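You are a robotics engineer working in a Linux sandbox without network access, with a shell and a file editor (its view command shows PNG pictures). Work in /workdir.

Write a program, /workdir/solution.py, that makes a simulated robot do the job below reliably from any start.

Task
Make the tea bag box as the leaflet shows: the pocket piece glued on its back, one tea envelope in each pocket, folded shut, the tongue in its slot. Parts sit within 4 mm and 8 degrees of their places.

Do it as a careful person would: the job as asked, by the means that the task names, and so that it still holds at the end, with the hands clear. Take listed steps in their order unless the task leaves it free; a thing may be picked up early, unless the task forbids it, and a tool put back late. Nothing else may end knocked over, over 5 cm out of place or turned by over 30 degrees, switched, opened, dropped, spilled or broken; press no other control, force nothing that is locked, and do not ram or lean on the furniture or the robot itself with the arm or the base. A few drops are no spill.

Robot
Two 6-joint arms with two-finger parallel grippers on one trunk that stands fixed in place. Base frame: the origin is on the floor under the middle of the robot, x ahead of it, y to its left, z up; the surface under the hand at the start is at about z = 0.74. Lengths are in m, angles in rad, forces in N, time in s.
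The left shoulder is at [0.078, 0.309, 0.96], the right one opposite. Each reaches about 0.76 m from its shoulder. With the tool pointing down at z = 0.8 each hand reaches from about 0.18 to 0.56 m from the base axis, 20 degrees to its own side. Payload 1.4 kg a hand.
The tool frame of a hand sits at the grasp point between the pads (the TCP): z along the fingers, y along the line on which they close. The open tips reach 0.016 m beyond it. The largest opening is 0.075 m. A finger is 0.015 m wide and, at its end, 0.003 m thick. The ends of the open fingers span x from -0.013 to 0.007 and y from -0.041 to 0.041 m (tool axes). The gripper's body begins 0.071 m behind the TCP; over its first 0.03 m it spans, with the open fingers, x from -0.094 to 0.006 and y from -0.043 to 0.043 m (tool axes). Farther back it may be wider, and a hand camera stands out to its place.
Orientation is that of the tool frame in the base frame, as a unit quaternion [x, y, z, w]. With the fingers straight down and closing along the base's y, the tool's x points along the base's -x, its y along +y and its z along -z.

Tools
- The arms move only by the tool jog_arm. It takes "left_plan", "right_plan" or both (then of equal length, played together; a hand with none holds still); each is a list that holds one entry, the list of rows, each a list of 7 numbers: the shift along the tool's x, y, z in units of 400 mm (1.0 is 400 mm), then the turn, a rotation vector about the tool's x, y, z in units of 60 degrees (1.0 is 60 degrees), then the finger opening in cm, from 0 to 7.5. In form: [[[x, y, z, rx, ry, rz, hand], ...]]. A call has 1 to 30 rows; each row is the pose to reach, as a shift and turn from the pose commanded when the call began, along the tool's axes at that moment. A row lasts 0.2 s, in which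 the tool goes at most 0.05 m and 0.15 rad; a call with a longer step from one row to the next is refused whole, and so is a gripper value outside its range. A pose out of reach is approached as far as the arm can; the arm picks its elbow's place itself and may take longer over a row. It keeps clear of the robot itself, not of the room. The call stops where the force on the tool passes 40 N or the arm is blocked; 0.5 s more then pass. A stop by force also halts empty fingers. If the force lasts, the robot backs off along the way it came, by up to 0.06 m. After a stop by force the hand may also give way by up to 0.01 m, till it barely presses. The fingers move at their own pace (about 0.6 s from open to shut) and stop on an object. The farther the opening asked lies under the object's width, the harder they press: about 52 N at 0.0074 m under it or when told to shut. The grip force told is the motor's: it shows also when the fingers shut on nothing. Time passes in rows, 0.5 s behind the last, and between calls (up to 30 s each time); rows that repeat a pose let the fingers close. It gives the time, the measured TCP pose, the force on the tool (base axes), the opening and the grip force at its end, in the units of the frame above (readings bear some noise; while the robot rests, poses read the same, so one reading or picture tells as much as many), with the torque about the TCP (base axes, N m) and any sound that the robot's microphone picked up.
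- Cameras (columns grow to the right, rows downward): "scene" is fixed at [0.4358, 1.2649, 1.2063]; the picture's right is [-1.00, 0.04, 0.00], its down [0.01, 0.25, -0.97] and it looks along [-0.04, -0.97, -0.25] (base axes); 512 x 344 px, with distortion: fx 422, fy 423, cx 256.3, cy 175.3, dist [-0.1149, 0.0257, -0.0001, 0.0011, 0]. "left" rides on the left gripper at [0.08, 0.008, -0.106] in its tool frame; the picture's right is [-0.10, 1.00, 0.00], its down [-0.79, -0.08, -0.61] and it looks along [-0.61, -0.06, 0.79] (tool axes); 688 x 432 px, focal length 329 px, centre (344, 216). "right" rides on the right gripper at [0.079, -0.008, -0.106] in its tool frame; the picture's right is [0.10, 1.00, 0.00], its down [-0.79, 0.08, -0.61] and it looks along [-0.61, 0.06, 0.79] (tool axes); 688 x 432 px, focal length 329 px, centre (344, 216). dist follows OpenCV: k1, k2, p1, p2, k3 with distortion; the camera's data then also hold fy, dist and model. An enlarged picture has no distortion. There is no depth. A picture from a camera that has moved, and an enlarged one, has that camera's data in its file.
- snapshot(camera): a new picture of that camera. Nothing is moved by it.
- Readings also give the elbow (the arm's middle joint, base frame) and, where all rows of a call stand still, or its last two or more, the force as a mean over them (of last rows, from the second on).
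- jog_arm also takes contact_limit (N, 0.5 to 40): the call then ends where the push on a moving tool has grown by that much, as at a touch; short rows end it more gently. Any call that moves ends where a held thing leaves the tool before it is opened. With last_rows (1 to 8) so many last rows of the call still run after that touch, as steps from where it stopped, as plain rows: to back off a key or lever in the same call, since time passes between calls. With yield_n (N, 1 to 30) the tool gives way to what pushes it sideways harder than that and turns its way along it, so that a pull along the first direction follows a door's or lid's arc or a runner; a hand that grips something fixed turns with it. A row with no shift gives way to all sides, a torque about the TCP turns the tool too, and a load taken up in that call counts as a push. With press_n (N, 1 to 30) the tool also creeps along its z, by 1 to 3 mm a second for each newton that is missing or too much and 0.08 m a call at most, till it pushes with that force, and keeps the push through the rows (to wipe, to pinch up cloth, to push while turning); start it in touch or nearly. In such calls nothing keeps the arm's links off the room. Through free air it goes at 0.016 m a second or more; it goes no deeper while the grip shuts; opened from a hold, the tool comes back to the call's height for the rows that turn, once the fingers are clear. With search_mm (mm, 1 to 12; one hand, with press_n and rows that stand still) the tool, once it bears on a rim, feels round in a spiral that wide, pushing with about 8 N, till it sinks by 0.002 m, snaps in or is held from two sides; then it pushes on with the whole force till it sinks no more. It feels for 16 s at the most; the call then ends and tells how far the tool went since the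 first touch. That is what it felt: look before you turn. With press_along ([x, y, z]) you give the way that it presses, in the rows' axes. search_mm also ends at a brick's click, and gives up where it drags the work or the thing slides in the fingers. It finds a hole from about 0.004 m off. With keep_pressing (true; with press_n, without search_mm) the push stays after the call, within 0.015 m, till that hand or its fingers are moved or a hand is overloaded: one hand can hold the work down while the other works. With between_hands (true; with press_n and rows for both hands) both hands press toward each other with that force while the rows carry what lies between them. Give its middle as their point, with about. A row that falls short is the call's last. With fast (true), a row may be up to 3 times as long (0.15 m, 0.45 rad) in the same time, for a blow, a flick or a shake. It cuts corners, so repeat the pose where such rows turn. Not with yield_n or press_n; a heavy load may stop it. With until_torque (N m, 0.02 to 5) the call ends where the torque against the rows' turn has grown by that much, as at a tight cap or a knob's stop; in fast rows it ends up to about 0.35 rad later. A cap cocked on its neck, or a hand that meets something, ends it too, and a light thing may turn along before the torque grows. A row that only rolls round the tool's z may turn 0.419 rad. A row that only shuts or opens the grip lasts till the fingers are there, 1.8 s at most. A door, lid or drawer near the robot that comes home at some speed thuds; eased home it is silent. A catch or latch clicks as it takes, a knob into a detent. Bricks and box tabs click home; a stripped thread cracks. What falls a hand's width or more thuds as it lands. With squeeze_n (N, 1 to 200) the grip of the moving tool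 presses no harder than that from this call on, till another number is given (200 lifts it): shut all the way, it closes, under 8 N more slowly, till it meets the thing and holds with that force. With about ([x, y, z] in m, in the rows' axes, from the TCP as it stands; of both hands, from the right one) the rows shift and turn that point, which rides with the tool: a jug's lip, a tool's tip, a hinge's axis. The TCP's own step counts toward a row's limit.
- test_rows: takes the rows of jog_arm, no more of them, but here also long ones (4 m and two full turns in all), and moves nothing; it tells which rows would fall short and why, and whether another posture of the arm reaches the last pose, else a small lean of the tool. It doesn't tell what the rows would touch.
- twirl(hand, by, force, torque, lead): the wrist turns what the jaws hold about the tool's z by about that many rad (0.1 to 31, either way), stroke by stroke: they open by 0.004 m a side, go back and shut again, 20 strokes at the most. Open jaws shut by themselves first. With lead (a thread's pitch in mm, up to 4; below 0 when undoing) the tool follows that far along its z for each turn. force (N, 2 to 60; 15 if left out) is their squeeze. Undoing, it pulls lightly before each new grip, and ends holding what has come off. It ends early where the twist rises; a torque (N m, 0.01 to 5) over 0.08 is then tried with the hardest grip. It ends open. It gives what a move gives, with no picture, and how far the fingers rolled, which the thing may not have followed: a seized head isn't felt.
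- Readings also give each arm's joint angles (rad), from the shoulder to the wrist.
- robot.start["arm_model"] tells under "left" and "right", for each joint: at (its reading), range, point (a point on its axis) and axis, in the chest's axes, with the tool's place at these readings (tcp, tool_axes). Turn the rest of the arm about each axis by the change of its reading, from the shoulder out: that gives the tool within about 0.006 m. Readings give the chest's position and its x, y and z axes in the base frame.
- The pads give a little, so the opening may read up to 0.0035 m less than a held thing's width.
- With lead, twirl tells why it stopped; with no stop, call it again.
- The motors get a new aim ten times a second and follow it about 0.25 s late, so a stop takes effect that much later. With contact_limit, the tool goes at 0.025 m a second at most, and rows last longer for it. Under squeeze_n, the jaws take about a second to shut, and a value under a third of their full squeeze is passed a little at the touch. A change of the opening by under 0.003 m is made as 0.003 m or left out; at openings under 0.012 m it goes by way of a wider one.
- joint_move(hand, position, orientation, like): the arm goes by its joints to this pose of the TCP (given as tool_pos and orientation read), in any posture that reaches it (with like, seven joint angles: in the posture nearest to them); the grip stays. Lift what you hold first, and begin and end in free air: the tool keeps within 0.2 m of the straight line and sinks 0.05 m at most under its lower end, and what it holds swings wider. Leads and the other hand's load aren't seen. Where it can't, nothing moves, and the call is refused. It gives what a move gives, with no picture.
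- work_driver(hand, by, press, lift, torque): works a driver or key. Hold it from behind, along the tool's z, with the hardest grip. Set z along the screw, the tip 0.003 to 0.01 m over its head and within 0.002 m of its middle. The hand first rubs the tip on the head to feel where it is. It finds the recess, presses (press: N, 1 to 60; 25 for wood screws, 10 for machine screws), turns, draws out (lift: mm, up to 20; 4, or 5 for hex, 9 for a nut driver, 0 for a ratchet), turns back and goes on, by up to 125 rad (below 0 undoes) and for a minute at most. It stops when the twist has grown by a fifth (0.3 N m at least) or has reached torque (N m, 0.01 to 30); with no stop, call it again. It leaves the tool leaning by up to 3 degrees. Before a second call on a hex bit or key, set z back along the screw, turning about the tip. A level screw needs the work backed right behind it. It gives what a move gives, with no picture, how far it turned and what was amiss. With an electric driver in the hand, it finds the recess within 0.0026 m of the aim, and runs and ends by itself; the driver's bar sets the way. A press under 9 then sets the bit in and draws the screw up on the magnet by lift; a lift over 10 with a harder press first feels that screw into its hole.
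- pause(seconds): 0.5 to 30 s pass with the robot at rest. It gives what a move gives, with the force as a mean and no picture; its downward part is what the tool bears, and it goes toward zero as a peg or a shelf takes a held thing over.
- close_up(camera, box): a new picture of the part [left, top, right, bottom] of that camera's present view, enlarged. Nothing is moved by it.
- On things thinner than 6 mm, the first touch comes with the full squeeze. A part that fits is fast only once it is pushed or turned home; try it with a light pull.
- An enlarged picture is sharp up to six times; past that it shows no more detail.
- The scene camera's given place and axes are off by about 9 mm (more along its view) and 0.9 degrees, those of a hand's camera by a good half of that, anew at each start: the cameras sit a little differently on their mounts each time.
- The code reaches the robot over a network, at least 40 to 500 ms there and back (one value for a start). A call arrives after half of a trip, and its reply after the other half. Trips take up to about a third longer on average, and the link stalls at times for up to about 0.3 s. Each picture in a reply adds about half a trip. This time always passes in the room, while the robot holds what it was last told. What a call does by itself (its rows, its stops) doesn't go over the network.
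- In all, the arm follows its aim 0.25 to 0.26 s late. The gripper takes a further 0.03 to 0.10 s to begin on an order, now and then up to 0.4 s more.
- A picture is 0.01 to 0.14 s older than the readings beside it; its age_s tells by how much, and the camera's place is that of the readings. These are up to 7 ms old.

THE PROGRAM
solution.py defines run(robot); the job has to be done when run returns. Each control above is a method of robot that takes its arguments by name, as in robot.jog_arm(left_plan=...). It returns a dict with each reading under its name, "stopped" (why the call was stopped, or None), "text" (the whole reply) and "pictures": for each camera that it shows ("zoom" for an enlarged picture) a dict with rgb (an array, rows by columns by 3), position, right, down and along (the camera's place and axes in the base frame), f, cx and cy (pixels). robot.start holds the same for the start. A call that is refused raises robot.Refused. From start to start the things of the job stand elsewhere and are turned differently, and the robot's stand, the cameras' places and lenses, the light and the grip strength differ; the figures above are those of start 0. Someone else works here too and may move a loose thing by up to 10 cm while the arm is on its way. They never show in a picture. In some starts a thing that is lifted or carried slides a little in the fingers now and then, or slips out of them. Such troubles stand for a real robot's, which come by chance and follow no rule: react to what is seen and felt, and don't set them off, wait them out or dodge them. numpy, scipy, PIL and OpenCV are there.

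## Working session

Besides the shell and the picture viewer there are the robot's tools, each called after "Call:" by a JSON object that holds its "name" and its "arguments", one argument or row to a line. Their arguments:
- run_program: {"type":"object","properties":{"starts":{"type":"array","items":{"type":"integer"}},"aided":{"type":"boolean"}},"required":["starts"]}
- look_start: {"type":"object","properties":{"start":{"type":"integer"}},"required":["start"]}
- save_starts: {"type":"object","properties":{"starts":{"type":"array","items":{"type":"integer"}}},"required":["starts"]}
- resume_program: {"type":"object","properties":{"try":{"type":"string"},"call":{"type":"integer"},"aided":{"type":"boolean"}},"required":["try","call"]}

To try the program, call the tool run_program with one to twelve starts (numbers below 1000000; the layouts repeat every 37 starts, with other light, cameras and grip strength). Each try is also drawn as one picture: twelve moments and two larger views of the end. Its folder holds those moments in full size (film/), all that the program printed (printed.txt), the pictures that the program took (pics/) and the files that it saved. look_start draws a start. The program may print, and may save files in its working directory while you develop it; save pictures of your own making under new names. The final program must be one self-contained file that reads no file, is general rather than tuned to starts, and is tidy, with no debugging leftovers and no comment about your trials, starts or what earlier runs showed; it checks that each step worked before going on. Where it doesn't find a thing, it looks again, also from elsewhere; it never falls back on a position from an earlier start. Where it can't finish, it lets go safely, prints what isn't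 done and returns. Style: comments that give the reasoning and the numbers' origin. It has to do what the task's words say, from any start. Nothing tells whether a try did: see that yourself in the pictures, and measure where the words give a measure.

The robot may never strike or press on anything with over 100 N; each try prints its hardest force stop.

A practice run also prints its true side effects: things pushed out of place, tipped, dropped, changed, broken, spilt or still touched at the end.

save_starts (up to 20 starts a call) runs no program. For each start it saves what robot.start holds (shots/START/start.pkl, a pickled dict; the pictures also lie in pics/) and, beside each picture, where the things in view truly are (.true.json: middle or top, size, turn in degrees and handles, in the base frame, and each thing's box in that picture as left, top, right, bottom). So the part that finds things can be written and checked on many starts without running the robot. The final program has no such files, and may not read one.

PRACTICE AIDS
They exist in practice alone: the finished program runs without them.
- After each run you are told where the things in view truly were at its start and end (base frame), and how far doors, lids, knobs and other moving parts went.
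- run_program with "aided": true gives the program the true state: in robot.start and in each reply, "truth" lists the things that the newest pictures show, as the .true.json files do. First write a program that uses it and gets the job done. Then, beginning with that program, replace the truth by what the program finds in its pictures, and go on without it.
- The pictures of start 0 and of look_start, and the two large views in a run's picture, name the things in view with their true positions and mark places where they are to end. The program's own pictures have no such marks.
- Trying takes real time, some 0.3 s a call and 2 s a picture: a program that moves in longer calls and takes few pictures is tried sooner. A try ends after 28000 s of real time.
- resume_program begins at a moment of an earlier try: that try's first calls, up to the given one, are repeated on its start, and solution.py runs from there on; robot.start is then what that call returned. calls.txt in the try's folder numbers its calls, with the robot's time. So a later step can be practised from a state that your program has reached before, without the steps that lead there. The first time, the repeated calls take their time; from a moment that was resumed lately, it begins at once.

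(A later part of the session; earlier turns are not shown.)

Call:
{"name": "run_program", "arguments": {
  "starts": [20,24,26,23,27,28,58,59,62,66,116,120],
  "aided": true
}}

```text
start 20: the program ran to its end; ended at 1472 s after 1088 calls; force stops 0; side effects: none; picture: runs/132_start20/film.png
truly, at the start (base frame, m): tea bag box middle [0.455, -0.042, 0.741], turned 80.0 degrees; pleated pocket piece middle [0.359, 0.213, 0.792], turned -100.0 degrees; tea envelope middle [0.514, -0.292, 0.782], turned -91.0 degrees; tea envelope middle [0.334, -0.29, 0.782], turned -91.0 degrees; tea envelope middle [0.424, -0.291, 0.782], turned -91.0 degrees; sachet board middle [0.424, -0.291, 0.753], turned -91.0 degrees; tea bag box tongue middle [0.336, -0.021, 0.741], turned to 0.0 degrees (shut 90.0, open 0.0); tea bag box flap middle [0.356, -0.024, 0.741], turned to 0.0 degrees (shut 90.0, open 0.0); tea bag box top middle [0.39, -0.03, 0.741], turned to 0.0 degrees (shut 90.0, open 0.0); craft glue middle [0.5, 0.189, 0.814], turned -100.0 degrees; glue board middle [0.416, 0.203, 0.765], turned -100.0 degrees; tea bag box bottom middle [0.519, -0.054, 0.741], turned to 0.0 degrees (shut 90.0, open 0.0); tea bag box front middle [0.581, -0.065, 0.741], turned to 0.0 degrees (shut 90.0, open 0.0)
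truly, at the end (base frame, m): tea bag box middle [0.375, -0.024, 0.741], turned 20.0 degrees; pleated pocket piece middle [0.376, -0.024, 0.759], turned 20.0 degrees; tea envelope middle [0.379, -0.032, 0.763], turned 21.0 degrees; sachet board middle [0.424, -0.291, 0.753], turned -90.0 degrees; glue board middle [0.416, 0.203, 0.765], turned -100.0 degrees; craft glue middle [0.499, 0.189, 0.814], turned -97.0 degrees; tea bag box bottom middle [0.391, -0.067, 0.76], turned to 90.2 degrees (shut 90.0, open 0.0); tea bag box front middle [0.375, -0.025, 0.778], turned to 90.5 degrees (shut 90.0, open 0.0); tea bag box tongue middle [0.37, -0.01, 0.776], turned to 92.7 degrees (shut 90.0, open 0.0); tea towel middle [0.626, 0.517, 0.761], its own corners [[0.507, 0.588, 0.747], [0.507, 0.432, 0.759], [0.743, 0.446, 0.747], [0.743, 0.587, 0.747]], 32% lying open; tea bag box top middle [0.359, 0.019, 0.761], turned to 92.1 degrees (shut 90.0, open 0.0); linen tray middle [0.625, 0.515, 0.76], turned -90.0 degrees; tea bag box flap middle [0.365, 0.004, 0.78], turned to 88.4 degrees (shut 90.0, open 0.0)
truly, parts that move: tea bag box tongue turns from 90 (shut) to 0 (open) degrees: 0 at the start, 0 to 168.6 on the way, 92.7 at the end; tea bag box flap turns from 90 (shut) to 0 (open) degrees: 0 at the start, -1.1 to 88.6 on the way, 88.4 at the end; tea bag box top turns from 90 (shut) to 0 (open) degrees: 0 at the start, 0 to 92.6 on the way, 92.1 at the end; tea bag box bottom turns from 90 (shut) to 0 (open) degrees: 0 at the start, 0 to 90.5 on the way, 90.2 at the end; tea bag box front turns from 90 (shut) to 0 (open) degrees: 0 at the start, 0 to 90.8 on the way, 90.5 at the end
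The box is made.

start 24: the program ran to its end; ended at 1598 s after 1179 calls; force stops 0; side effects: none; picture: runs/132_start24/film.png
truly, at the start (base frame, m): tea bag box middle [0.377, 0.055, 0.741], turned 123.0 degrees; pleated pocket piece middle [0.325, 0.283, 0.792], turned -67.0 degrees; tea envelope middle [0.463, -0.209, 0.782], turned -88.0 degrees; tea envelope middle [0.283, -0.215, 0.782], turned -88.0 degrees; tea envelope middle [0.373, -0.212, 0.782], turned -88.0 degrees; sachet board middle [0.373, -0.212, 0.753], turned -88.0 degrees; tea bag box top middle [0.322, 0.019, 0.741], turned to 0.0 degrees (shut 90.0, open 0.0); tea bag box flap middle [0.293, 0.0, 0.741], turned to 0.0 degrees (shut 90.0, open 0.0); tea bag box tongue middle [0.276, -0.011, 0.741], turned to 0.0 degrees (shut 90.0, open 0.0); tea bag box bottom middle [0.431, 0.09, 0.741], turned to 0.0 degrees (shut 90.0, open 0.0); tea bag box front middle [0.484, 0.125, 0.741], turned to 0.0 degrees (shut 90.0, open 0.0); craft glue middle [0.456, 0.339, 0.814], turned -67.0 degrees; glue board middle [0.378, 0.305, 0.765], turned -67.0 degrees; leaflet middle [0.734, -0.075, 0.873], turned -99.0 degrees
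truly, at the end (base frame, m): tea bag box middle [0.362, 0.058, 0.741], turned 15.0 degrees; pleated pocket piece middle [0.362, 0.058, 0.759], turned 16.0 degrees; tea envelope middle [0.366, 0.05, 0.763], turned 16.0 degrees; craft glue middle [0.456, 0.338, 0.814], turned -67.0 degrees; glue board middle [0.378, 0.305, 0.765], turned -67.0 degrees; sachet board middle [0.373, -0.212, 0.753], turned -88.0 degrees; tea bag box top middle [0.35, 0.102, 0.761], turned to 91.7 degrees (shut 90.0, open 0.0); tea bag box flap middle [0.354, 0.087, 0.78], turned to 89.3 degrees (shut 90.0, open 0.0); tea bag box tongue middle [0.358, 0.073, 0.776], turned to 93.7 degrees (shut 90.0, open 0.0); tea bag box front middle [0.362, 0.057, 0.778], turned to 90.0 degrees (shut 90.0, open 0.0); tea towel middle [0.576, 0.567, 0.761], its own corners [[0.457, 0.638, 0.747], [0.457, 0.482, 0.759], [0.693, 0.496, 0.747], [0.693, 0.637, 0.747]], 32% lying open; linen tray middle [0.575, 0.565, 0.76], turned -90.0 degrees; tea bag box bottom middle [0.374, 0.014, 0.76], turned to 90.7 degrees (shut 90.0, open 0.0)
truly, parts that move: tea bag box top turns from 90 (shut) to 0 (open) degrees: 0 at the start, 0 to 92.1 on the way, 91.7 at the end; tea bag box flap turns from 90 (shut) to 0 (open) degrees: 0 at the start, -0.7 to 89.3 on the way, 89.3 at the end; tea bag box tongue turns from 90 (shut) to 0 (open) degrees: 0 at the start, 0 to 169.7 on the way, 93.7 at the end; tea bag box bottom turns from 90 (shut) to 0 (open) degrees: 0 at the start, -0.1 to 90.9 on the way, 90.7 at the end; tea bag box front turns from 90 (shut) to 0 (open) degrees: 0 at the start, 0 to 90.6 on the way, 90 at the end
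Trying to slide the envelopes home: the purple envelope has not slid home.
The box is made.

start 26: the program ran to its end; ended at 1521 s after 1152 calls; force stops 0; side effects: none; picture: runs/132_start26/film.png
truly, at the start (base frame, m): tea bag box middle [0.529, 0.104, 0.741], turned 65.0 degrees; pleated pocket piece middle [0.401, 0.409, 0.792], turned -102.0 degrees; tea envelope middle [0.583, -0.125, 0.782], turned -94.0 degrees; tea envelope middle [0.404, -0.112, 0.782], turned -94.0 degrees; tea envelope middle [0.494, -0.119, 0.782], turned -94.0 degrees; tea bag box tongue middle [0.42, 0.155, 0.741], turned to 0.0 degrees (shut 90.0, open 0.0); tea bag box flap middle [0.437, 0.147, 0.741], turned to 0.0 degrees (shut 90.0, open 0.0); tea bag box top middle [0.469, 0.132, 0.741], turned to 0.0 degrees (shut 90.0, open 0.0); craft glue middle [0.54, 0.379, 0.814], turned -102.0 degrees; glue board middle [0.457, 0.397, 0.765], turned -102.0 degrees; tea bag box bottom middle [0.587, 0.076, 0.741], turned to 0.0 degrees (shut 90.0, open 0.0); tea bag box front middle [0.645, 0.049, 0.741], turned to 0.0 degrees (shut 90.0, open 0.0); sachet board middle [0.494, -0.119, 0.753], turned -94.0 degrees
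truly, at the end (base frame, m): tea bag box middle [0.379, 0.158, 0.741], turned 11.0 degrees; pleated pocket piece middle [0.379, 0.158, 0.759], turned 11.0 degrees; tea envelope middle [0.381, 0.149, 0.763], turned 11.0 degrees; tea bag box flap middle [0.373, 0.187, 0.78], turned to 90.5 degrees (shut 90.0, open 0.0); tea bag box top middle [0.37, 0.202, 0.761], turned to 91.7 degrees (shut 90.0, open 0.0); glue board middle [0.457, 0.397, 0.765], turned -102.0 degrees; tea bag box tongue middle [0.376, 0.172, 0.775], turned to 87.7 degrees (shut 90.0, open 0.0); craft glue middle [0.541, 0.38, 0.814], turned -102.0 degrees; tea bag box front middle [0.379, 0.157, 0.778], turned to 90.2 degrees (shut 90.0, open 0.0); tea bag box bottom middle [0.388, 0.113, 0.76], turned to 90.6 degrees (shut 90.0, open 0.0); sachet board middle [0.494, -0.119, 0.753], turned -94.0 degrees
truly, parts that move: tea bag box tongue turns from 90 (shut) to 0 (open) degrees: 0 at the start, 0 to 170.2 on the way, 87.7 at the end; tea bag box flap turns from 90 (shut) to 0 (open) degrees: 0 at the start, -1.6 to 90.6 on the way, 90.5 at the end; tea bag box top turns from 90 (shut) to 0 (open) degrees: 0 at the start, 0 to 92.3 on the way, 91.7 at the end; tea bag box bottom turns from 90 (shut) to 0 (open) degrees: 0 at the start, 0 to 90.8 on the way, 90.6 at the end; tea bag box front turns from 90 (shut) to 0 (open) degrees: 0 at the start, 0 to 90.8 on the way, 90.2 at the end
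The box is made.

start 23: the program ran to its end; ended at 929 s after 748 calls; force stops 0; side effects: none; picture: runs/132_start23/film.png
truly, at the start (base frame, m): tea bag box middle [0.366, 0.022, 0.741], turned -159.0 degrees; pleated pocket piece middle [0.293, 0.344, 0.792], turned -118.0 degrees; tea envelope middle [0.414, -0.233, 0.782], turned -94.0 degrees; tea envelope middle [0.235, -0.221, 0.782], turned -94.0 degrees; tea envelope middle [0.325, -0.227, 0.782], turned -94.0 degrees; sachet board middle [0.325, -0.227, 0.753], turned -94.0 degrees; tea bag box bottom middle [0.343, 0.083, 0.741], turned to 0.0 degrees (shut 90.0, open 0.0); tea bag box front middle [0.32, 0.142, 0.741], turned to 0.0 degrees (shut 90.0, open 0.0); tea bag box top middle [0.39, -0.04, 0.741], turned to 0.0 degrees (shut 90.0, open 0.0); tea bag box tongue middle [0.41, -0.09, 0.741], turned to 0.0 degrees (shut 90.0, open 0.0); craft glue middle [0.419, 0.278, 0.814], turned -118.0 degrees; tea bag box flap middle [0.403, -0.072, 0.741], turned to 0.0 degrees (shut 90.0, open 0.0); glue board middle [0.344, 0.318, 0.765], turned -118.0 degrees; leaflet middle [0.718, -0.02, 0.873], turned -75.0 degrees
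truly, at the end (base frame, m): tea bag box middle [0.366, 0.022, 0.741], turned -159.0 degrees; pleated pocket piece middle [0.367, 0.028, 0.759], turned -158.0 degrees; tea envelope middle [0.414, -0.233, 0.782], turned -94.0 degrees; tea envelope middle [0.235, -0.221, 0.782], turned -94.0 degrees; tea envelope middle [0.325, -0.227, 0.782], turned -94.0 degrees; craft glue middle [0.42, 0.278, 0.814], turned -119.0 degrees; glue board middle [0.344, 0.317, 0.765], turned -118.0 degrees; sachet board middle [0.325, -0.227, 0.753], turned -94.0 degrees; tea bag box front middle [0.32, 0.142, 0.741], turned to 0.0 degrees (shut 90.0, open 0.0); tea towel middle [0.526, 0.567, 0.761], its own corners [[0.407, 0.638, 0.747], [0.407, 0.482, 0.759], [0.643, 0.496, 0.747], [0.643, 0.637, 0.747]], 32% lying open; linen tray middle [0.525, 0.565, 0.76], turned -90.0 degrees; tea bag box bottom middle [0.343, 0.083, 0.741], turned to 0.0 degrees (shut 90.0, open 0.0); tea bag box tongue middle [0.41, -0.09, 0.741], turned to 0.0 degrees (shut 90.0, open 0.0); tea bag box flap middle [0.403, -0.072, 0.741], turned to 0.0 degrees (shut 90.0, open 0.0); tea bag box top middle [0.39, -0.04, 0.741], turned to 0.0 degrees (shut 90.0, open 0.0)
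truly, parts that move: tea bag box bottom turns from 90 (shut) to 0 (open) degrees: 0 at the start, 0 to 0 on the way, 0 at the end; tea bag box front turns from 90 (shut) to 0 (open) degrees: 0 at the start, 0 to 0 on the way, 0 at the end; tea bag box top turns from 90 (shut) to 0 (open) degrees: 0 at the start, 0 to 0 on the way, 0 at the end; tea bag box tongue turns from 90 (shut) to 0 (open) degrees: 0 at the start, 0 to 0 on the way, 0 at the end; tea bag box flap turns from 90 (shut) to 0 (open) degrees: 0 at the start, 0 to 0 on the way, 0 at the end
Trying to set the pocket piece on the back: no clear way for the right hand.
Trying to set the pocket piece on the back: no clear way for the right hand.
Trying to set the pocket piece on the back: no clear way for the right hand.
Trying to set the pocket piece on the back: no clear way for the right hand.
Trying to set the pocket piece on the back: no clear way for the right hand.
Not done: set the pocket piece on the back; put the green envelope in; put the yellow envelope in; put the purple envelope in; slide the envelopes home; fold the box shut.

start 27: the program ran to its end; ended at 569 s after 436 calls; force stops 0; side effects: none; picture: runs/132_start27/film.png
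truly, at the start (base frame, m): tea bag box middle [0.348, 0.055, 0.741], turned 22.0 degrees; pleated pocket piece middle [0.249, 0.264, 0.792], turned -84.0 degrees; tea envelope middle [0.425, -0.219, 0.782], turned -86.0 degrees; tea envelope middle [0.245, -0.23, 0.782], turned -86.0 degrees; tea envelope middle [0.335, -0.224, 0.782], turned -86.0 degrees; sachet board middle [0.335, -0.224, 0.753], turned -86.0 degrees; tea bag box top middle [0.323, 0.116, 0.741], turned to 0.0 degrees (shut 90.0, open 0.0); tea bag box flap middle [0.31, 0.148, 0.741], turned to 0.0 degrees (shut 90.0, open 0.0); tea bag box bottom middle [0.373, -0.006, 0.741], turned to 0.0 degrees (shut 90.0, open 0.0); tea bag box tongue middle [0.302, 0.166, 0.741], turned to 0.0 degrees (shut 90.0, open 0.0); tea bag box front middle [0.397, -0.064, 0.741], turned to 0.0 degrees (shut 90.0, open 0.0); craft glue middle [0.391, 0.278, 0.814], turned -84.0 degrees; glue board middle [0.306, 0.269, 0.765], turned -84.0 degrees; leaflet middle [0.681, -0.043, 0.873], turned -88.0 degrees
truly, at the end (base frame, m): tea bag box middle [0.348, 0.055, 0.741], turned 22.0 degrees; pleated pocket piece middle [0.273, -0.03, 0.758], turned -41.0 degrees; tea envelope middle [0.425, -0.219, 0.782], turned -86.0 degrees; tea envelope middle [0.245, -0.23, 0.782], turned -86.0 degrees; tea envelope middle [0.335, -0.224, 0.782], turned -86.0 degrees; craft glue middle [0.39, 0.278, 0.814], turned -85.0 degrees; glue board middle [0.306, 0.269, 0.765], turned -84.0 degrees; sachet board middle [0.335, -0.224, 0.753], turned -86.0 degrees; tea bag box tongue middle [0.302, 0.166, 0.741], turned to 0.0 degrees (shut 90.0, open 0.0); tea bag box flap middle [0.31, 0.148, 0.741], turned to 0.0 degrees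 (shut 90.0, open 0.0); tea bag box top middle [0.323, 0.116, 0.741], turned to 0.0 degrees (shut 90.0, open 0.0); tea towel middle [0.526, 0.567, 0.761], its own corners [[0.407, 0.638, 0.747], [0.407, 0.482, 0.759], [0.643, 0.496, 0.747], [0.643, 0.637, 0.747]], 32% lying open; linen tray middle [0.525, 0.565, 0.76], turned -90.0 degrees; tea bag box front middle [0.397, -0.064, 0.741], turned to 0.0 degrees (shut 90.0, open 0.0)
truly, parts that move: tea bag box top turns from 90 (shut) to 0 (open) degrees: 0 at the start, 0 to 0 on the way, 0 at the end; tea bag box flap turns from 90 (shut) to 0 (open) degrees: 0 at the start, 0 to 0 on the way, 0 at the end; tea bag box bottom turns from 90 (shut) to 0 (open) degrees: 0 at the start, 0 to 0 on the way, 0 at the end; tea bag box tongue turns from 90 (shut) to 0 (open) degrees: 0 at the start, 0 to 0 on the way, 0 at the end; tea bag box front turns from 90 (shut) to 0 (open) degrees: 0 at the start, 0 to 0 on the way, 0 at the end
Trying to set the pocket piece on the back: the piece is not where it was.
Trying to set the pocket piece on the back: no room to take the piece.
Trying to set the pocket piece on the back: no room to take the piece.
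Trying to set the pocket piece on the back: no room to take the piece.
Trying to set the pocket piece on the back: no room to take the piece.
Not done: set the pocket piece on the back; put the green envelope in; put the yellow envelope in; put the purple envelope in; slide the envelopes home; fold the box shut.

start 28: the program ran to its end; ended at 1867 s after 1351 calls; force stops 0; side effects: none; picture: runs/132_start28/film.png
truly, at the start (base frame, m): tea bag box middle [0.354, 0.057, 0.741], turned 149.0 degrees; pleated pocket piece middle [0.286, 0.406, 0.792], turned -103.0 degrees; tea envelope middle [0.423, -0.162, 0.782], turned -74.0 degrees; tea envelope middle [0.25, -0.211, 0.782], turned -74.0 degrees; tea envelope middle [0.337, -0.186, 0.782], turned -74.0 degrees; sachet board middle [0.337, -0.186, 0.753], turned -74.0 degrees; tea bag box bottom middle [0.388, 0.113, 0.741], turned to 0.0 degrees (shut 90.0, open 0.0); tea bag box front middle [0.42, 0.168, 0.741], turned to 0.0 degrees (shut 90.0, open 0.0); tea bag box tongue middle [0.293, -0.046, 0.741], turned to 0.0 degrees (shut 90.0, open 0.0); tea bag box flap middle [0.303, -0.029, 0.741], turned to 0.0 degrees (shut 90.0, open 0.0); tea bag box top middle [0.321, 0.0, 0.741], turned to 0.0 degrees (shut 90.0, open 0.0); craft glue middle [0.425, 0.375, 0.814], turned -103.0 degrees; glue board middle [0.342, 0.393, 0.765], turned -103.0 degrees; leaflet middle [0.665, 0.005, 0.873], turned -106.0 degrees
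truly, at the end (base frame, m): tea bag box middle [0.303, 0.169, 0.741], turned 4.0 degrees; pleated pocket piece middle [0.303, 0.169, 0.759], turned 4.0 degrees; tea envelope middle [0.305, 0.16, 0.763], turned 4.0 degrees; craft glue middle [0.425, 0.376, 0.814], turned -103.0 degrees; glue board middle [0.342, 0.394, 0.765], turned -103.0 degrees; tea bag box flap middle [0.301, 0.2, 0.78], turned to 90.8 degrees (shut 90.0, open 0.0); tea bag box top middle [0.3, 0.215, 0.761], turned to 90.7 degrees (shut 90.0, open 0.0); tea bag box tongue middle [0.302, 0.185, 0.776], turned to 89.5 degrees (shut 90.0, open 0.0); tea bag box front middle [0.303, 0.169, 0.778], turned to 89.1 degrees (shut 90.0, open 0.0); sachet board middle [0.337, -0.186, 0.753], turned -74.0 degrees; tea bag box bottom middle [0.306, 0.124, 0.76], turned to 91.6 degrees (shut 90.0, open 0.0); tea towel middle [0.525, 0.617, 0.761], its own corners [[0.407, 0.688, 0.747], [0.407, 0.532, 0.759], [0.643, 0.546, 0.747], [0.642, 0.687, 0.747]], 32% lying open; linen tray middle [0.525, 0.615, 0.76], turned -90.0 degrees
truly, parts that move: tea bag box bottom turns from 90 (shut) to 0 (open) degrees: 0 at the start, 0 to 91.8 on the way, 91.6 at the end; tea bag box front turns from 90 (shut) to 0 (open) degrees: 0 at the start, 0 to 90.1 on the way, 89.1 at the end; tea bag box tongue turns from 90 (shut) to 0 (open) degrees: 0 at the start, 0 to 161.9 on the way, 89.5 at the end; tea bag box flap turns from 90 (shut) to 0 (open) degrees: 0 at the start, -1.1 to 90.8 on the way, 90.8 at the end; tea bag box top turns from 90 (shut) to 0 (open) degrees: 0 at the start, 0 to 91.2 on the way, 90.7 at the end
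Trying to set the pocket piece on the back: the right hand was stopped on its way.
Trying to set the pocket piece on the back: the glue has dried.
The box is made.

start 58: the program ran to its end; ended at 1207 s after 1097 calls; force stops 0; side effects: none; picture: runs/132_start58/film.png
truly, at the start (base frame, m): tea bag box middle [0.363, 0.063, 0.741], turned -76.0 degrees; pleated pocket piece middle [0.353, 0.391, 0.792], turned -94.0 degrees; tea envelope middle [0.472, -0.179, 0.782], turned -94.0 degrees; tea envelope middle [0.292, -0.167, 0.782], turned -94.0 degrees; tea envelope middle [0.382, -0.173, 0.782], turned -94.0 degrees; sachet board middle [0.382, -0.173, 0.753], turned -94.0 degrees; tea bag box bottom middle [0.3, 0.048, 0.741], turned to 0.0 degrees (shut 90.0, open 0.0); tea bag box front middle [0.239, 0.032, 0.741], turned to 0.0 degrees (shut 90.0, open 0.0); tea bag box top middle [0.427, 0.079, 0.741], turned to 0.0 degrees (shut 90.0, open 0.0); tea bag box flap middle [0.461, 0.088, 0.741], turned to 0.0 degrees (shut 90.0, open 0.0); tea bag box tongue middle [0.48, 0.092, 0.741], turned to 0.0 degrees (shut 90.0, open 0.0); craft glue middle [0.495, 0.381, 0.814], turned -94.0 degrees; glue board middle [0.41, 0.387, 0.765], turned -94.0 degrees
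truly, at the end (base frame, m): tea bag box middle [0.283, 0.112, 0.741], turned 179.0 degrees; pleated pocket piece middle [0.282, 0.112, 0.759], turned 179.0 degrees; tea envelope middle [0.282, 0.121, 0.763], turned 180.0 degrees; craft glue middle [0.494, 0.381, 0.814], turned -94.0 degrees; glue board middle [0.41, 0.387, 0.765], turned -94.0 degrees; tea bag box bottom middle [0.284, 0.158, 0.76], turned to 91.0 degrees (shut 90.0, open 0.0); sachet board middle [0.382, -0.177, 0.753], turned -95.0 degrees; tea bag box front middle [0.283, 0.113, 0.778], turned to 89.7 degrees (shut 90.0, open 0.0); tea bag box tongue middle [0.283, 0.097, 0.775], turned to 94.5 degrees (shut 90.0, open 0.0); tea bag box flap middle [0.283, 0.082, 0.78], turned to 90.9 degrees (shut 90.0, open 0.0); tea bag box top middle [0.283, 0.067, 0.761], turned to 91.4 degrees (shut 90.0, open 0.0)
truly, parts that move: tea bag box bottom turns from 90 (shut) to 0 (open) degrees: 0 at the start, 0 to 91.1 on the way, 91 at the end; tea bag box front turns from 90 (shut) to 0 (open) degrees: 0 at the start, 0 to 89.9 on the way, 89.7 at the end; tea bag box top turns from 90 (shut) to 0 (open) degrees: 0 at the start, 0 to 91.8 on the way, 91.4 at the end; tea bag box flap turns from 90 (shut) to 0 (open) degrees: 0 at the start, -1.1 to 90.9 on the way, 90.9 at the end; tea bag box tongue turns from 90 (shut) to 0 (open) degrees: 0 at the start, 0 to 168.7 on the way, 94.5 at the end
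The box is made.

start 59: the program ran to its end; ended at 1212 s after 1054 calls; force stops 0; side effects: none; picture: runs/132_start59/film.png
truly, at the start (base frame, m): tea bag box middle [0.444, 0.133, 0.741], turned 50.0 degrees; pleated pocket piece middle [0.307, 0.439, 0.792], turned -101.0 degrees; tea envelope middle [0.462, -0.124, 0.782], turned -92.0 degrees; tea envelope middle [0.283, -0.117, 0.782], turned -92.0 degrees; tea envelope middle [0.373, -0.121, 0.782], turned -92.0 degrees; tea bag box tongue middle [0.352, 0.21, 0.741], turned to 0.0 degrees (shut 90.0, open 0.0); tea bag box flap middle [0.367, 0.198, 0.741], turned to 0.0 degrees (shut 90.0, open 0.0); tea bag box top middle [0.393, 0.175, 0.741], turned to 0.0 degrees (shut 90.0, open 0.0); craft glue middle [0.447, 0.412, 0.814], turned -101.0 degrees; glue board middle [0.363, 0.428, 0.765], turned -101.0 degrees; tea bag box bottom middle [0.493, 0.091, 0.741], turned to 0.0 degrees (shut 90.0, open 0.0); tea bag box front middle [0.542, 0.05, 0.741], turned to 0.0 degrees (shut 90.0, open 0.0); sachet board middle [0.373, -0.121, 0.753], turned -92.0 degrees
truly, at the end (base frame, m): tea bag box middle [0.325, 0.185, 0.741], turned 6.0 degrees; pleated pocket piece middle [0.325, 0.185, 0.759], turned 6.0 degrees; tea envelope middle [0.325, 0.176, 0.763], turned 6.0 degrees; craft glue middle [0.446, 0.413, 0.814], turned -101.0 degrees; glue board middle [0.363, 0.428, 0.765], turned -101.0 degrees; tea bag box flap middle [0.322, 0.216, 0.78], turned to 91.6 degrees (shut 90.0, open 0.0); tea bag box top middle [0.32, 0.231, 0.761], turned to 90.7 degrees (shut 90.0, open 0.0); tea bag box tongue middle [0.323, 0.201, 0.775], turned to 86.7 degrees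 (shut 90.0, open 0.0); tea bag box front middle [0.325, 0.185, 0.778], turned to 89.2 degrees (shut 90.0, open 0.0); tea bag box bottom middle [0.33, 0.14, 0.76], turned to 91.6 degrees (shut 90.0, open 0.0); sachet board middle [0.372, -0.121, 0.753], turned -92.0 degrees
truly, parts that move: tea bag box tongue turns from 90 (shut) to 0 (open) degrees: 0 at the start, 0 to 170.2 on the way, 86.7 at the end; tea bag box flap turns from 90 (shut) to 0 (open) degrees: 0 at the start, -1 to 91.6 on the way, 91.6 at the end; tea bag box top turns from 90 (shut) to 0 (open) degrees: 0 at the start, 0 to 91.3 on the way, 90.7 at the end; tea bag box bottom turns from 90 (shut) to 0 (open) degrees: 0 at the start, 0 to 91.7 on the way, 91.6 at the end; tea bag box front turns from 90 (shut) to 0 (open) degrees: 0 at the start, 0 to 90.3 on the way, 89.2 at the end
The box is made.

start 62: the program ran to its end; ended at 1461 s after 1146 calls; force stops 0; side effects: none; picture: runs/132_start62/film.png
truly, at the start (base frame, m): tea bag box middle [0.506, 0.051, 0.741], turned 142.0 degrees; pleated pocket piece middle [0.413, 0.255, 0.792], turned -80.0 degrees; tea envelope middle [0.565, -0.245, 0.782], turned -90.0 degrees; tea envelope middle [0.385, -0.245, 0.782], turned -90.0 degrees; tea envelope middle [0.475, -0.245, 0.782], turned -90.0 degrees; sachet board middle [0.475, -0.245, 0.753], turned -90.0 degrees; tea bag box tongue middle [0.433, -0.044, 0.741], turned to 0.0 degrees (shut 90.0, open 0.0); tea bag box flap middle [0.445, -0.029, 0.741], turned to 0.0 degrees (shut 90.0, open 0.0); tea bag box top middle [0.466, -0.001, 0.741], turned to 0.0 degrees (shut 90.0, open 0.0); tea bag box bottom middle [0.546, 0.103, 0.741],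 turned to 0.0 degrees (shut 90.0, open 0.0); glue board middle [0.469, 0.265, 0.765], turned -80.0 degrees; craft glue middle [0.553, 0.28, 0.814], turned -80.0 degrees; tea bag box front middle [0.585, 0.153, 0.741], turned to 0.0 degrees (shut 90.0, open 0.0)
truly, at the end (base frame, m): tea bag box middle [0.409, 0.017, 0.741], turned 22.0 degrees; pleated pocket piece middle [0.41, 0.017, 0.759], turned 21.0 degrees; tea envelope middle [0.415, 0.009, 0.763], turned 21.0 degrees; sachet board middle [0.475, -0.245, 0.753], turned -90.0 degrees; glue board middle [0.469, 0.265, 0.765], turned -80.0 degrees; craft glue middle [0.553, 0.28, 0.814], turned -80.0 degrees; tea bag box top middle [0.393, 0.059, 0.761], turned to 91.8 degrees (shut 90.0, open 0.0); tea bag box flap middle [0.398, 0.045, 0.781], turned to 88.3 degrees (shut 90.0, open 0.0); tea bag box tongue middle [0.404, 0.031, 0.776], turned to 98.2 degrees (shut 90.0, open 0.0); tea bag box front middle [0.41, 0.016, 0.778], turned to 89.9 degrees (shut 90.0, open 0.0); tea bag box bottom middle [0.426, -0.026, 0.76], turned to 90.8 degrees (shut 90.0, open 0.0)
truly, parts that move: tea bag box tongue turns from 90 (shut) to 0 (open) degrees: 0 at the start, 0 to 170.1 on the way, 98.2 at the end; tea bag box flap turns from 90 (shut) to 0 (open) degrees: 0 at the start, -0.9 to 88.3 on the way, 88.3 at the end; tea bag box top turns from 90 (shut) to 0 (open) degrees: 0 at the start, 0 to 92 on the way, 91.8 at the end; tea bag box bottom turns from 90 (shut) to 0 (open) degrees: 0 at the start, 0 to 91.1 on the way, 90.8 at the end; tea bag box front turns from 90 (shut) to 0 (open) degrees: 0 at the start, 0 to 90 on the way, 89.9 at the end
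The box is made.

start 66: the program ran to its end; ended at 1077 s after 970 calls; force stops 0; side effects: none; picture: runs/132_start66/film.png
truly, at the start (base frame, m): tea bag box middle [0.456, 0.032, 0.741], turned -174.0 degrees; pleated pocket piece middle [0.359, 0.329, 0.792], turned -75.0 degrees; tea envelope middle [0.533, -0.21, 0.782], turned -89.0 degrees; tea envelope middle [0.353, -0.213, 0.782], turned -89.0 degrees; tea envelope middle [0.443, -0.211, 0.782], turned -89.0 degrees; tea bag box front middle [0.442, 0.16, 0.741], turned to 0.0 degrees (shut 90.0, open 0.0); tea bag box bottom middle [0.449, 0.097, 0.741], turned to 0.0 degrees (shut 90.0, open 0.0); tea bag box top middle [0.463, -0.033, 0.741], turned to 0.0 degrees (shut 90.0, open 0.0); craft glue middle [0.497, 0.367, 0.814], turned -75.0 degrees; glue board middle [0.415, 0.344, 0.765], turned -75.0 degrees; tea bag box flap middle [0.466, -0.068, 0.741], turned to 0.0 degrees (shut 90.0, open 0.0); tea bag box tongue middle [0.468, -0.087, 0.741], turned to 0.0 degrees (shut 90.0, open 0.0); sachet board middle [0.443, -0.211, 0.753], turned -89.0 degrees
truly, at the end (base frame, m): tea bag box middle [0.372, 0.056, 0.741], turned -172.0 degrees; pleated pocket piece middle [0.373, 0.056, 0.759], turned -172.0 degrees; tea envelope middle [0.373, 0.065, 0.754], turned -172.0 degrees; tea envelope middle [0.37, 0.065, 0.763], turned -172.0 degrees; craft glue middle [0.497, 0.367, 0.814], turned -74.0 degrees; glue board middle [0.415, 0.344, 0.765], turned -75.0 degrees; sachet board middle [0.443, -0.211, 0.753], turned -89.0 degrees; tea bag box bottom middle [0.365, 0.101, 0.76], turned to 91.3 degrees (shut 90.0, open 0.0); tea bag box front middle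 [0.372, 0.056, 0.778], turned to 89.5 degrees (shut 90.0, open 0.0); tea bag box tongue middle [0.374, 0.04, 0.775], turned to 89.8 degrees (shut 90.0, open 0.0); tea bag box flap middle [0.376, 0.025, 0.78], turned to 92.6 degrees (shut 90.0, open 0.0)
truly, parts that move: tea bag box front turns from 90 (shut) to 0 (open) degrees: 0 at the start, 0 to 89.8 on the way, 89.5 at the end; tea bag box bottom turns from 90 (shut) to 0 (open) degrees: 0 at the start, 0 to 91.4 on the way, 91.3 at the end; tea bag box top turns from 90 (shut) to 0 (open) degrees: 0 at the start, 0 to 91.6 on the way, 89.7 at the end; tea bag box flap turns from 90 (shut) to 0 (open) degrees: 0 at the start, -1.3 to 92.6 on the way, 92.6 at the end; tea bag box tongue turns from 90 (shut) to 0 (open) degrees: 0 at the start, 0 to 162 on the way, 89.8 at the end
The box is made.

start 116: the program ran to its end; ended at 1523 s after 1193 calls; force stops 0; side effects: none; picture: runs/132_start116/film.png
truly, at the start (base frame, m): tea bag box middle [0.425, 0.023, 0.741], turned -64.0 degrees; pleated pocket piece middle [0.398, 0.274, 0.792], turned -96.0 degrees; tea envelope middle [0.514, -0.204, 0.782], turned -80.0 degrees; tea envelope middle [0.337, -0.236, 0.782], turned -80.0 degrees; tea envelope middle [0.426, -0.22, 0.782], turned -80.0 degrees; tea bag box bottom middle [0.367, -0.006, 0.741], turned to 0.0 degrees (shut 90.0, open 0.0); tea bag box front middle [0.31, -0.033, 0.741], turned to 0.0 degrees (shut 90.0, open 0.0); sachet board middle [0.426, -0.22, 0.753], turned -80.0 degrees; tea bag box top middle [0.485, 0.052, 0.741], turned to 0.0 degrees (shut 90.0, open 0.0); tea bag box flap middle [0.516, 0.067, 0.741], turned to 0.0 degrees (shut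 90.0, open 0.0); craft glue middle [0.54, 0.259, 0.814], turned -96.0 degrees; tea bag box tongue middle [0.533, 0.076, 0.741], turned to 0.0 degrees (shut 90.0, open 0.0); glue board middle [0.456, 0.268, 0.765], turned -96.0 degrees; leaflet middle [0.702, -0.046, 0.873], turned -91.0 degrees
truly, at the end (base frame, m): tea bag box middle [0.341, 0.088, 0.741], turned 165.0 degrees; pleated pocket piece middle [0.34, 0.089, 0.759], turned 165.0 degrees; tea envelope middle [0.335, 0.068, 0.745], turned 165.0 degrees; tea envelope middle [0.341, 0.091, 0.763], turned 163.0 degrees; tea envelope middle [0.329, 0.047, 0.761], turned 165.0 degrees; tea bag box front middle [0.375, 0.212, 0.741], turned to 0.5 degrees (shut 90.0, open 0.0); glue board middle [0.463, 0.296, 0.765], turned -106.0 degrees; sachet board middle [0.425, -0.22, 0.753], turned -80.0 degrees; craft glue middle [0.544, 0.272, 0.814], turned -106.0 degrees; tea bag box bottom middle [0.358, 0.151, 0.741], turned to 0.0 degrees (shut 90.0, open 0.0); tea bag box tongue middle [0.309, -0.027, 0.754], turned to 0.0 degrees (shut 90.0, open 0.0); tea bag box top middle [0.323, 0.025, 0.744], turned to 10.4 degrees (shut 90.0, open 0.0); tea bag box flap middle [0.314, -0.008, 0.751], turned to 0.3 degrees (shut 90.0, open 0.0)
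truly, parts that move: tea bag box bottom turns from 90 (shut) to 0 (open) degrees: 0 at the start, 0 to 7.3 on the way, 0 at the end; tea bag box front turns from 90 (shut) to 0 (open) degrees: 0 at the start, 0 to 2.3 on the way, 0.5 at the end; tea bag box top turns from 90 (shut) to 0 (open) degrees: 0 at the start, 0 to 31.2 on the way, 10.4 at the end; tea bag box flap turns from 90 (shut) to 0 (open) degrees: 0 at the start, 0 to 0.5 on the way, 0.3 at the end; tea bag box tongue turns from 90 (shut) to 0 (open) degrees: 0 at the start, 0 to 0 on the way, 0 at the end
Trying to set the pocket piece on the back: the box is not where it was.
Trying to put the purple envelope in: the purple envelope has not gone into its pocket.
Trying to put the purple envelope in: the purple envelope has not gone into its pocket.
Trying to put the purple envelope in: the purple envelope has not gone into its pocket.
Trying to put the purple envelope in: the purple envelope has not gone into its pocket.
Trying to put the purple envelope in: the purple envelope has not gone into its pocket.
Not done: put the purple envelope in; slide the envelopes home; fold the box shut.

start 120: the program ran to its end; ended at 1226 s after 1021 calls; force stops 0; side effects: none; picture: runs/132_start120/film.png
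truly, at the start (base frame, m): tea bag box middle [0.388, -0.107, 0.741], turned -68.0 degrees; pleated pocket piece middle [0.327, 0.202, 0.792], turned -71.0 degrees; tea envelope middle [0.475, -0.322, 0.782], turned -82.0 degrees; tea envelope middle [0.296, -0.346, 0.782], turned -82.0 degrees; tea envelope middle [0.386, -0.334, 0.782], turned -82.0 degrees; craft glue middle [0.462, 0.247, 0.814], turned -71.0 degrees; sachet board middle [0.386, -0.334, 0.753], turned -82.0 degrees; glue board middle [0.381, 0.22, 0.765], turned -71.0 degrees; tea bag box front middle [0.268, -0.155, 0.741], turned to 0.0 degrees (shut 90.0, open 0.0); tea towel middle [0.576, 0.467, 0.761], its own corners [[0.457, 0.538, 0.747], [0.457, 0.382, 0.759], [0.693, 0.396, 0.747], [0.693, 0.537, 0.747]], 32% lying open; linen tray middle [0.575, 0.465, 0.76], turned -90.0 degrees; tea bag box bottom middle [0.327, -0.131, 0.741], turned to 0.0 degrees (shut 90.0, open 0.0); tea bag box top middle [0.449, -0.082, 0.741], turned to 0.0 degrees (shut 90.0, open 0.0); tea bag box flap middle [0.481, -0.069, 0.741], turned to 0.0 degrees (shut 90.0, open 0.0); tea bag box tongue middle [0.499, -0.062, 0.741], turned to 0.0 degrees (shut 90.0, open 0.0)
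truly, at the end (base frame, m): tea bag box middle [0.376, -0.059, 0.741], turned -166.0 degrees; pleated pocket piece middle [0.376, -0.059, 0.759], turned -166.0 degrees; tea envelope middle [0.374, -0.05, 0.745], turned -166.0 degrees; tea envelope middle [0.373, -0.05, 0.754], turned -166.0 degrees; tea envelope middle [0.374, -0.05, 0.763], turned -166.0 degrees; sachet board middle [0.386, -0.334, 0.753], turned -82.0 degrees; craft glue middle [0.462, 0.248, 0.814], turned -70.0 degrees; glue board middle [0.381, 0.22, 0.765], turned -71.0 degrees; tea bag box flap middle [0.384, -0.09, 0.78], turned to 93.4 degrees (shut 90.0, open 0.0); tea bag box top middle [0.388, -0.104, 0.761], turned to 89.0 degrees (shut 90.0, open 0.0); tea towel middle [0.576, 0.467, 0.761], its own corners [[0.457, 0.538, 0.747], [0.457, 0.382, 0.759], [0.693, 0.396, 0.747], [0.693, 0.537, 0.747]], 32% lying open; tea bag box tongue middle [0.381, -0.076, 0.775], turned to 93.7 degrees (shut 90.0, open 0.0); linen tray middle [0.575, 0.465, 0.76], turned -90.0 degrees; tea bag box front middle [0.376, -0.058, 0.778], turned to 89.8 degrees (shut 90.0, open 0.0)
truly, parts that move: tea bag box front turns from 90 (shut) to 0 (open) degrees: 0 at the start, 0 to 91.2 on the way, 89.8 at the end; tea bag box bottom turns from 90 (shut) to 0 (open) degrees: 0 at the start, 0 to 91 on the way, 90.9 at the end; tea bag box top turns from 90 (shut) to 0 (open) degrees: 0 at the start, 0 to 91.9 on the way, 89 at the end; tea bag box flap turns from 90 (shut) to 0 (open) degrees: 0 at the start, -1.5 to 93.4 on the way, 93.4 at the end; tea bag box tongue turns from 90 (shut) to 0 (open) degrees: 0 at the start, 0 to 169.8 on the way, 93.7 at the end
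The box is made.
```

```bash
cd /workdir && ls src && wc -l src/*.py && ./s 132 | cut -c1-220 | head -60
```

```text
a_geom.py
b_shapes.py
c_eyes.py
d_arm.py
e_room.py
f_survey.py
g_handle.py
h_glue.py
i_box.py
j_fill.py
k_fold.py
l_job.py
z_run.py
   145 src/a_geom.py
   122 src/b_shapes.py
   344 src/c_eyes.py
   212 src/d_arm.py
   131 src/e_room.py
   351 src/f_survey.py
   225 src/g_handle.py
   341 src/h_glue.py
   113 src/i_box.py
    99 src/j_fill.py
   387 src/k_fold.py
    99 src/l_job.py
     4 src/z_run.py
  2573 total
== 132_start116
#326 t458 TROUBLE set the pocket piece on the back the box is not where it was box=[425.  23. 741.]/-64.0/0 piece=[316. -29. 784.]/-64.0/2 envelope=[ 514. -204.  782.]/-8
#462 t620 PIECE OFFSET aimed [0.24 1.27 8.19] camera end 0.1084 dropped ([ 0.1  1.3 -0.6] mm, [0.  0.  0.1] deg)
#811 t1060 TROUBLE put the purple envelope in the purple envelope has not gone into its pocket box=[328.  46. 741.]/161.0/0 piece=[327.  46. 759.]/162.0/0 envelope=[320. 
#894 t1162 TROUBLE put the purple envelope in the purple envelope has not gone into its pocket box=[334.  64. 741.]/163.0/0 piece=[334.  65. 759.]/164.0/0 envelope=[328. 
#995 t1280 TROUBLE put the purple envelope in the purple envelope has not gone into its pocket box=[338.  73. 741.]/164.0/0 piece=[337.  73. 759.]/164.0/0 envelope=[331. 
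#1090 t1392 TROUBLE put the purple envelope in the purple envelope has not gone into its pocket box=[340.  81. 741.]/165.0/0 piece=[339.  81. 759.]/165.0/0 envelope=[334.
#1183 t1503 TROUBLE put the purple envelope in the purple envelope has not gone into its pocket box=[341.  88. 741.]/165.0/0 piece=[340.  88. 759.]/165.0/0 envelope=[335.
#1193 t1523 end cpu 79.4358
#697 t924 DONE put the yellow envelope in box=[322.  34. 741
== 132_start120
#62 t105    !! ["right hand out of reach, approached as far as the arm can: row 12 (row 12: the arm would meet the robot's body; short by 0.006 m and 0.087 rad)"]
#389 t497 PIECE OFFSET aimed [0.03 0.57 8.22] camera end 0.1308 dropped ([ 0.4  0.6 -0.1] mm, [-0. -0.  0.] deg)
#1002 t1198    !! ['heard: click']
#1010 t1205   shut 0.0 0.819 1 box=[377. -62. 741.]/-166.0/0 bottom=90.9 front=89.8 flap=93.4 tongue=93.7 top=89.0
#1013 t1210   shut 0.0 0.8103 1 box=[376. -59. 741.]/-166.0/0 flap=93.4 tongue=93.7 front=89.8 top=89.0 bottom=90.9
#1021 t1226 end cpu 73.8223
#1013 t1210 DONE fold the box shut box=[376. -59. 741.]/-166
== 132_start20
#395 t572 PIECE OFFSET aimed [0.15 0.73 7.83] camera end -0.078 dropped ([ 0.1  0.7 -0.4] mm, [0.  0.2 0.1] deg)
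#1069 t1440    !! ['heard: click']
#1077 t1449   shut 0.0 0.7984 1 box=[374. -23. 741.]/20.0/0 bottom=90.2 front=90.5 tongue=92.7 flap=88.4 top=92.1
#1080 t1454   shut 0.0 0.8279 1 box=[375. -24. 741.]/20.0/0 flap=88.4 tongue=92.7 front=90.5 top=92.1 bottom=90.2
#1088 t1472 end cpu 67.1371
#1080 t1454 DONE fold the box shut box=[375. -24. 741.]/20.0
== 132_start23
#286 t375 TROUBLE set the pocket piece on the back no clear way for the right hand box=[366.  22. 741.]/-159.0/0 piece=[365.  23. 787.]/-159.0/0 envelope=[ 414. -233.  78
#334 t441 TROUBLE set the pocket piece on the back no clear way for the right hand box=[366.  22. 741.]/-159.0/0 piece=[370.  25. 784.]/-158.0/1 envelope=[ 414. -233.  78
#524 t652 TROUBLE set the pocket piece on the back no clear way for the right hand box=[366.  22. 741.]/-159.0/0 piece=[368.  24. 786.]/-158.0/0 envelope=[ 414. -233.  78
#577 t723 TROUBLE set the pocket piece on the back no clear way for the right hand box=[366.  22. 741.]/-159.0/0 piece=[370.  24. 785.]/-158.0/1 envelope=[ 414. -233.  78
#738 t908 TROUBLE set the pocket piece on the back no clear way for the right hand box=[366.  22. 741.]/-159.0/0 piece=[367.  27. 785.]/-158.0/0 envelope=[ 414. -233.  78
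#748 t929 end cpu 78.4602
#251 t340 DONE spread the glue box=[366.  22. 741.]/-159.0/0
== 132_start24
#360 t513 PIECE OFFSET aimed [0.15 0.26 6.2 ] camera end 0.0983 dropped ([ 0.3  0.3 -0.8] mm, [-0.  -0.5  0. ] deg)
#788 t1110 TROUBLE slide the envelopes home the purple envelope has not slid home box=[367.  54. 741.]/15.0/0 piece=[367.  54. 759.]/16.0/0 envelope=[367.  44. 745.]/16.0
#1161 t1568    !! ['heard: click']
#1167 t1575   shut 0.0 0.8067 1 box=[362.  58. 741.]/16.0/0 front=90.0 bottom=90.7 tongue=93.7 flap=89.3 top=91.7
#1171 t1582   shut 0.0 0.8017 1 box=[362.  58. 741.]/15.0/0 flap=89.3 tongue=93.7 front=90.0 top=91.7 bottom=90.7
#1179 t1598 end cpu 101.1725
#1171 t1582 DONE fold the box shut box=[362.  58. 741.]/15.0
== 132_start26
#452 t604 PIECE OFFSET aimed [-0.02 -0.97 7.47] camera end -0.0951 dropped ([ 0.2 -1.  -0.3] mm, [0.  0.2 0.1] deg)
#476 t638    !! ['stopped in row 2 (left hand): the held thing left the tool; the commanded pose is now the measured one']
#1129 t1484    !! ['heard: click']
#1140 t1497   shut 0.0 0.8381 1 box=[379. 161. 741.]/12.0/0 bottom=90.6 front=90.2 tongue=87.7 flap=90.5 top=91.7
#1143 t1503   shut 0.0 0.8381 1 box=[379. 158. 741.]/11.0/0 flap=90.5 tongue=87.7 front=90.2 top=91.7 bottom=90.6
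#1152 t1521 end cpu 73.7277
#1143 t1503 DONE fold the box shut box=[379. 158. 741.]/11.0
== 132_start27
#278 t356 TROUBLE set the pocket piece on the back the piece is not where it was box=[348.  55. 741.]/22.0/0 piece=[273. -30. 758.]/-41.0/0 envelope=[ 425. -219.  782.]/-
#315 t412 TROUBLE set the pocket piece on the back no room to take the piece  [File "solution.py", line 1364, in approach', '    grip = first_good(grips, lambda g: self.g
#353 t463 TROUBLE set the pocket piece on the back no room to take the piece  [File "solution.py", line 1364, in approach', '    grip = first_good(grips, lambda g: self.g
#391 t513 TROUBLE set the pocket piece on the back no room to take the piece  [File "solution.py", line 1364, in approach', '    grip = first_good(grips, lambda g: self.g
#429 t562 TROUBLE set the pocket piece on the back no room to take the piece  [File "solution.py", line 1364, in approach', '    grip = first_good(grips, lambda g: self.g
#436 t569 end cpu 65.2585
#274 t349 DONE spread the glue box=[348.  55. 741.]/22.0/0 p
== 132_start28
#301 t472    !! ["right hand out of reach, approached as far as the arm can: row 20 (row 20: the arm would meet the robot's body; short by 0.006 m and 0.017 rad)"]
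#302 t473    !! ["right hand out of reach, approached as far as the arm can: row 1 (row 1: the arm would meet the robot's body; short by 0.016 m and 0.0 rad)"]
```

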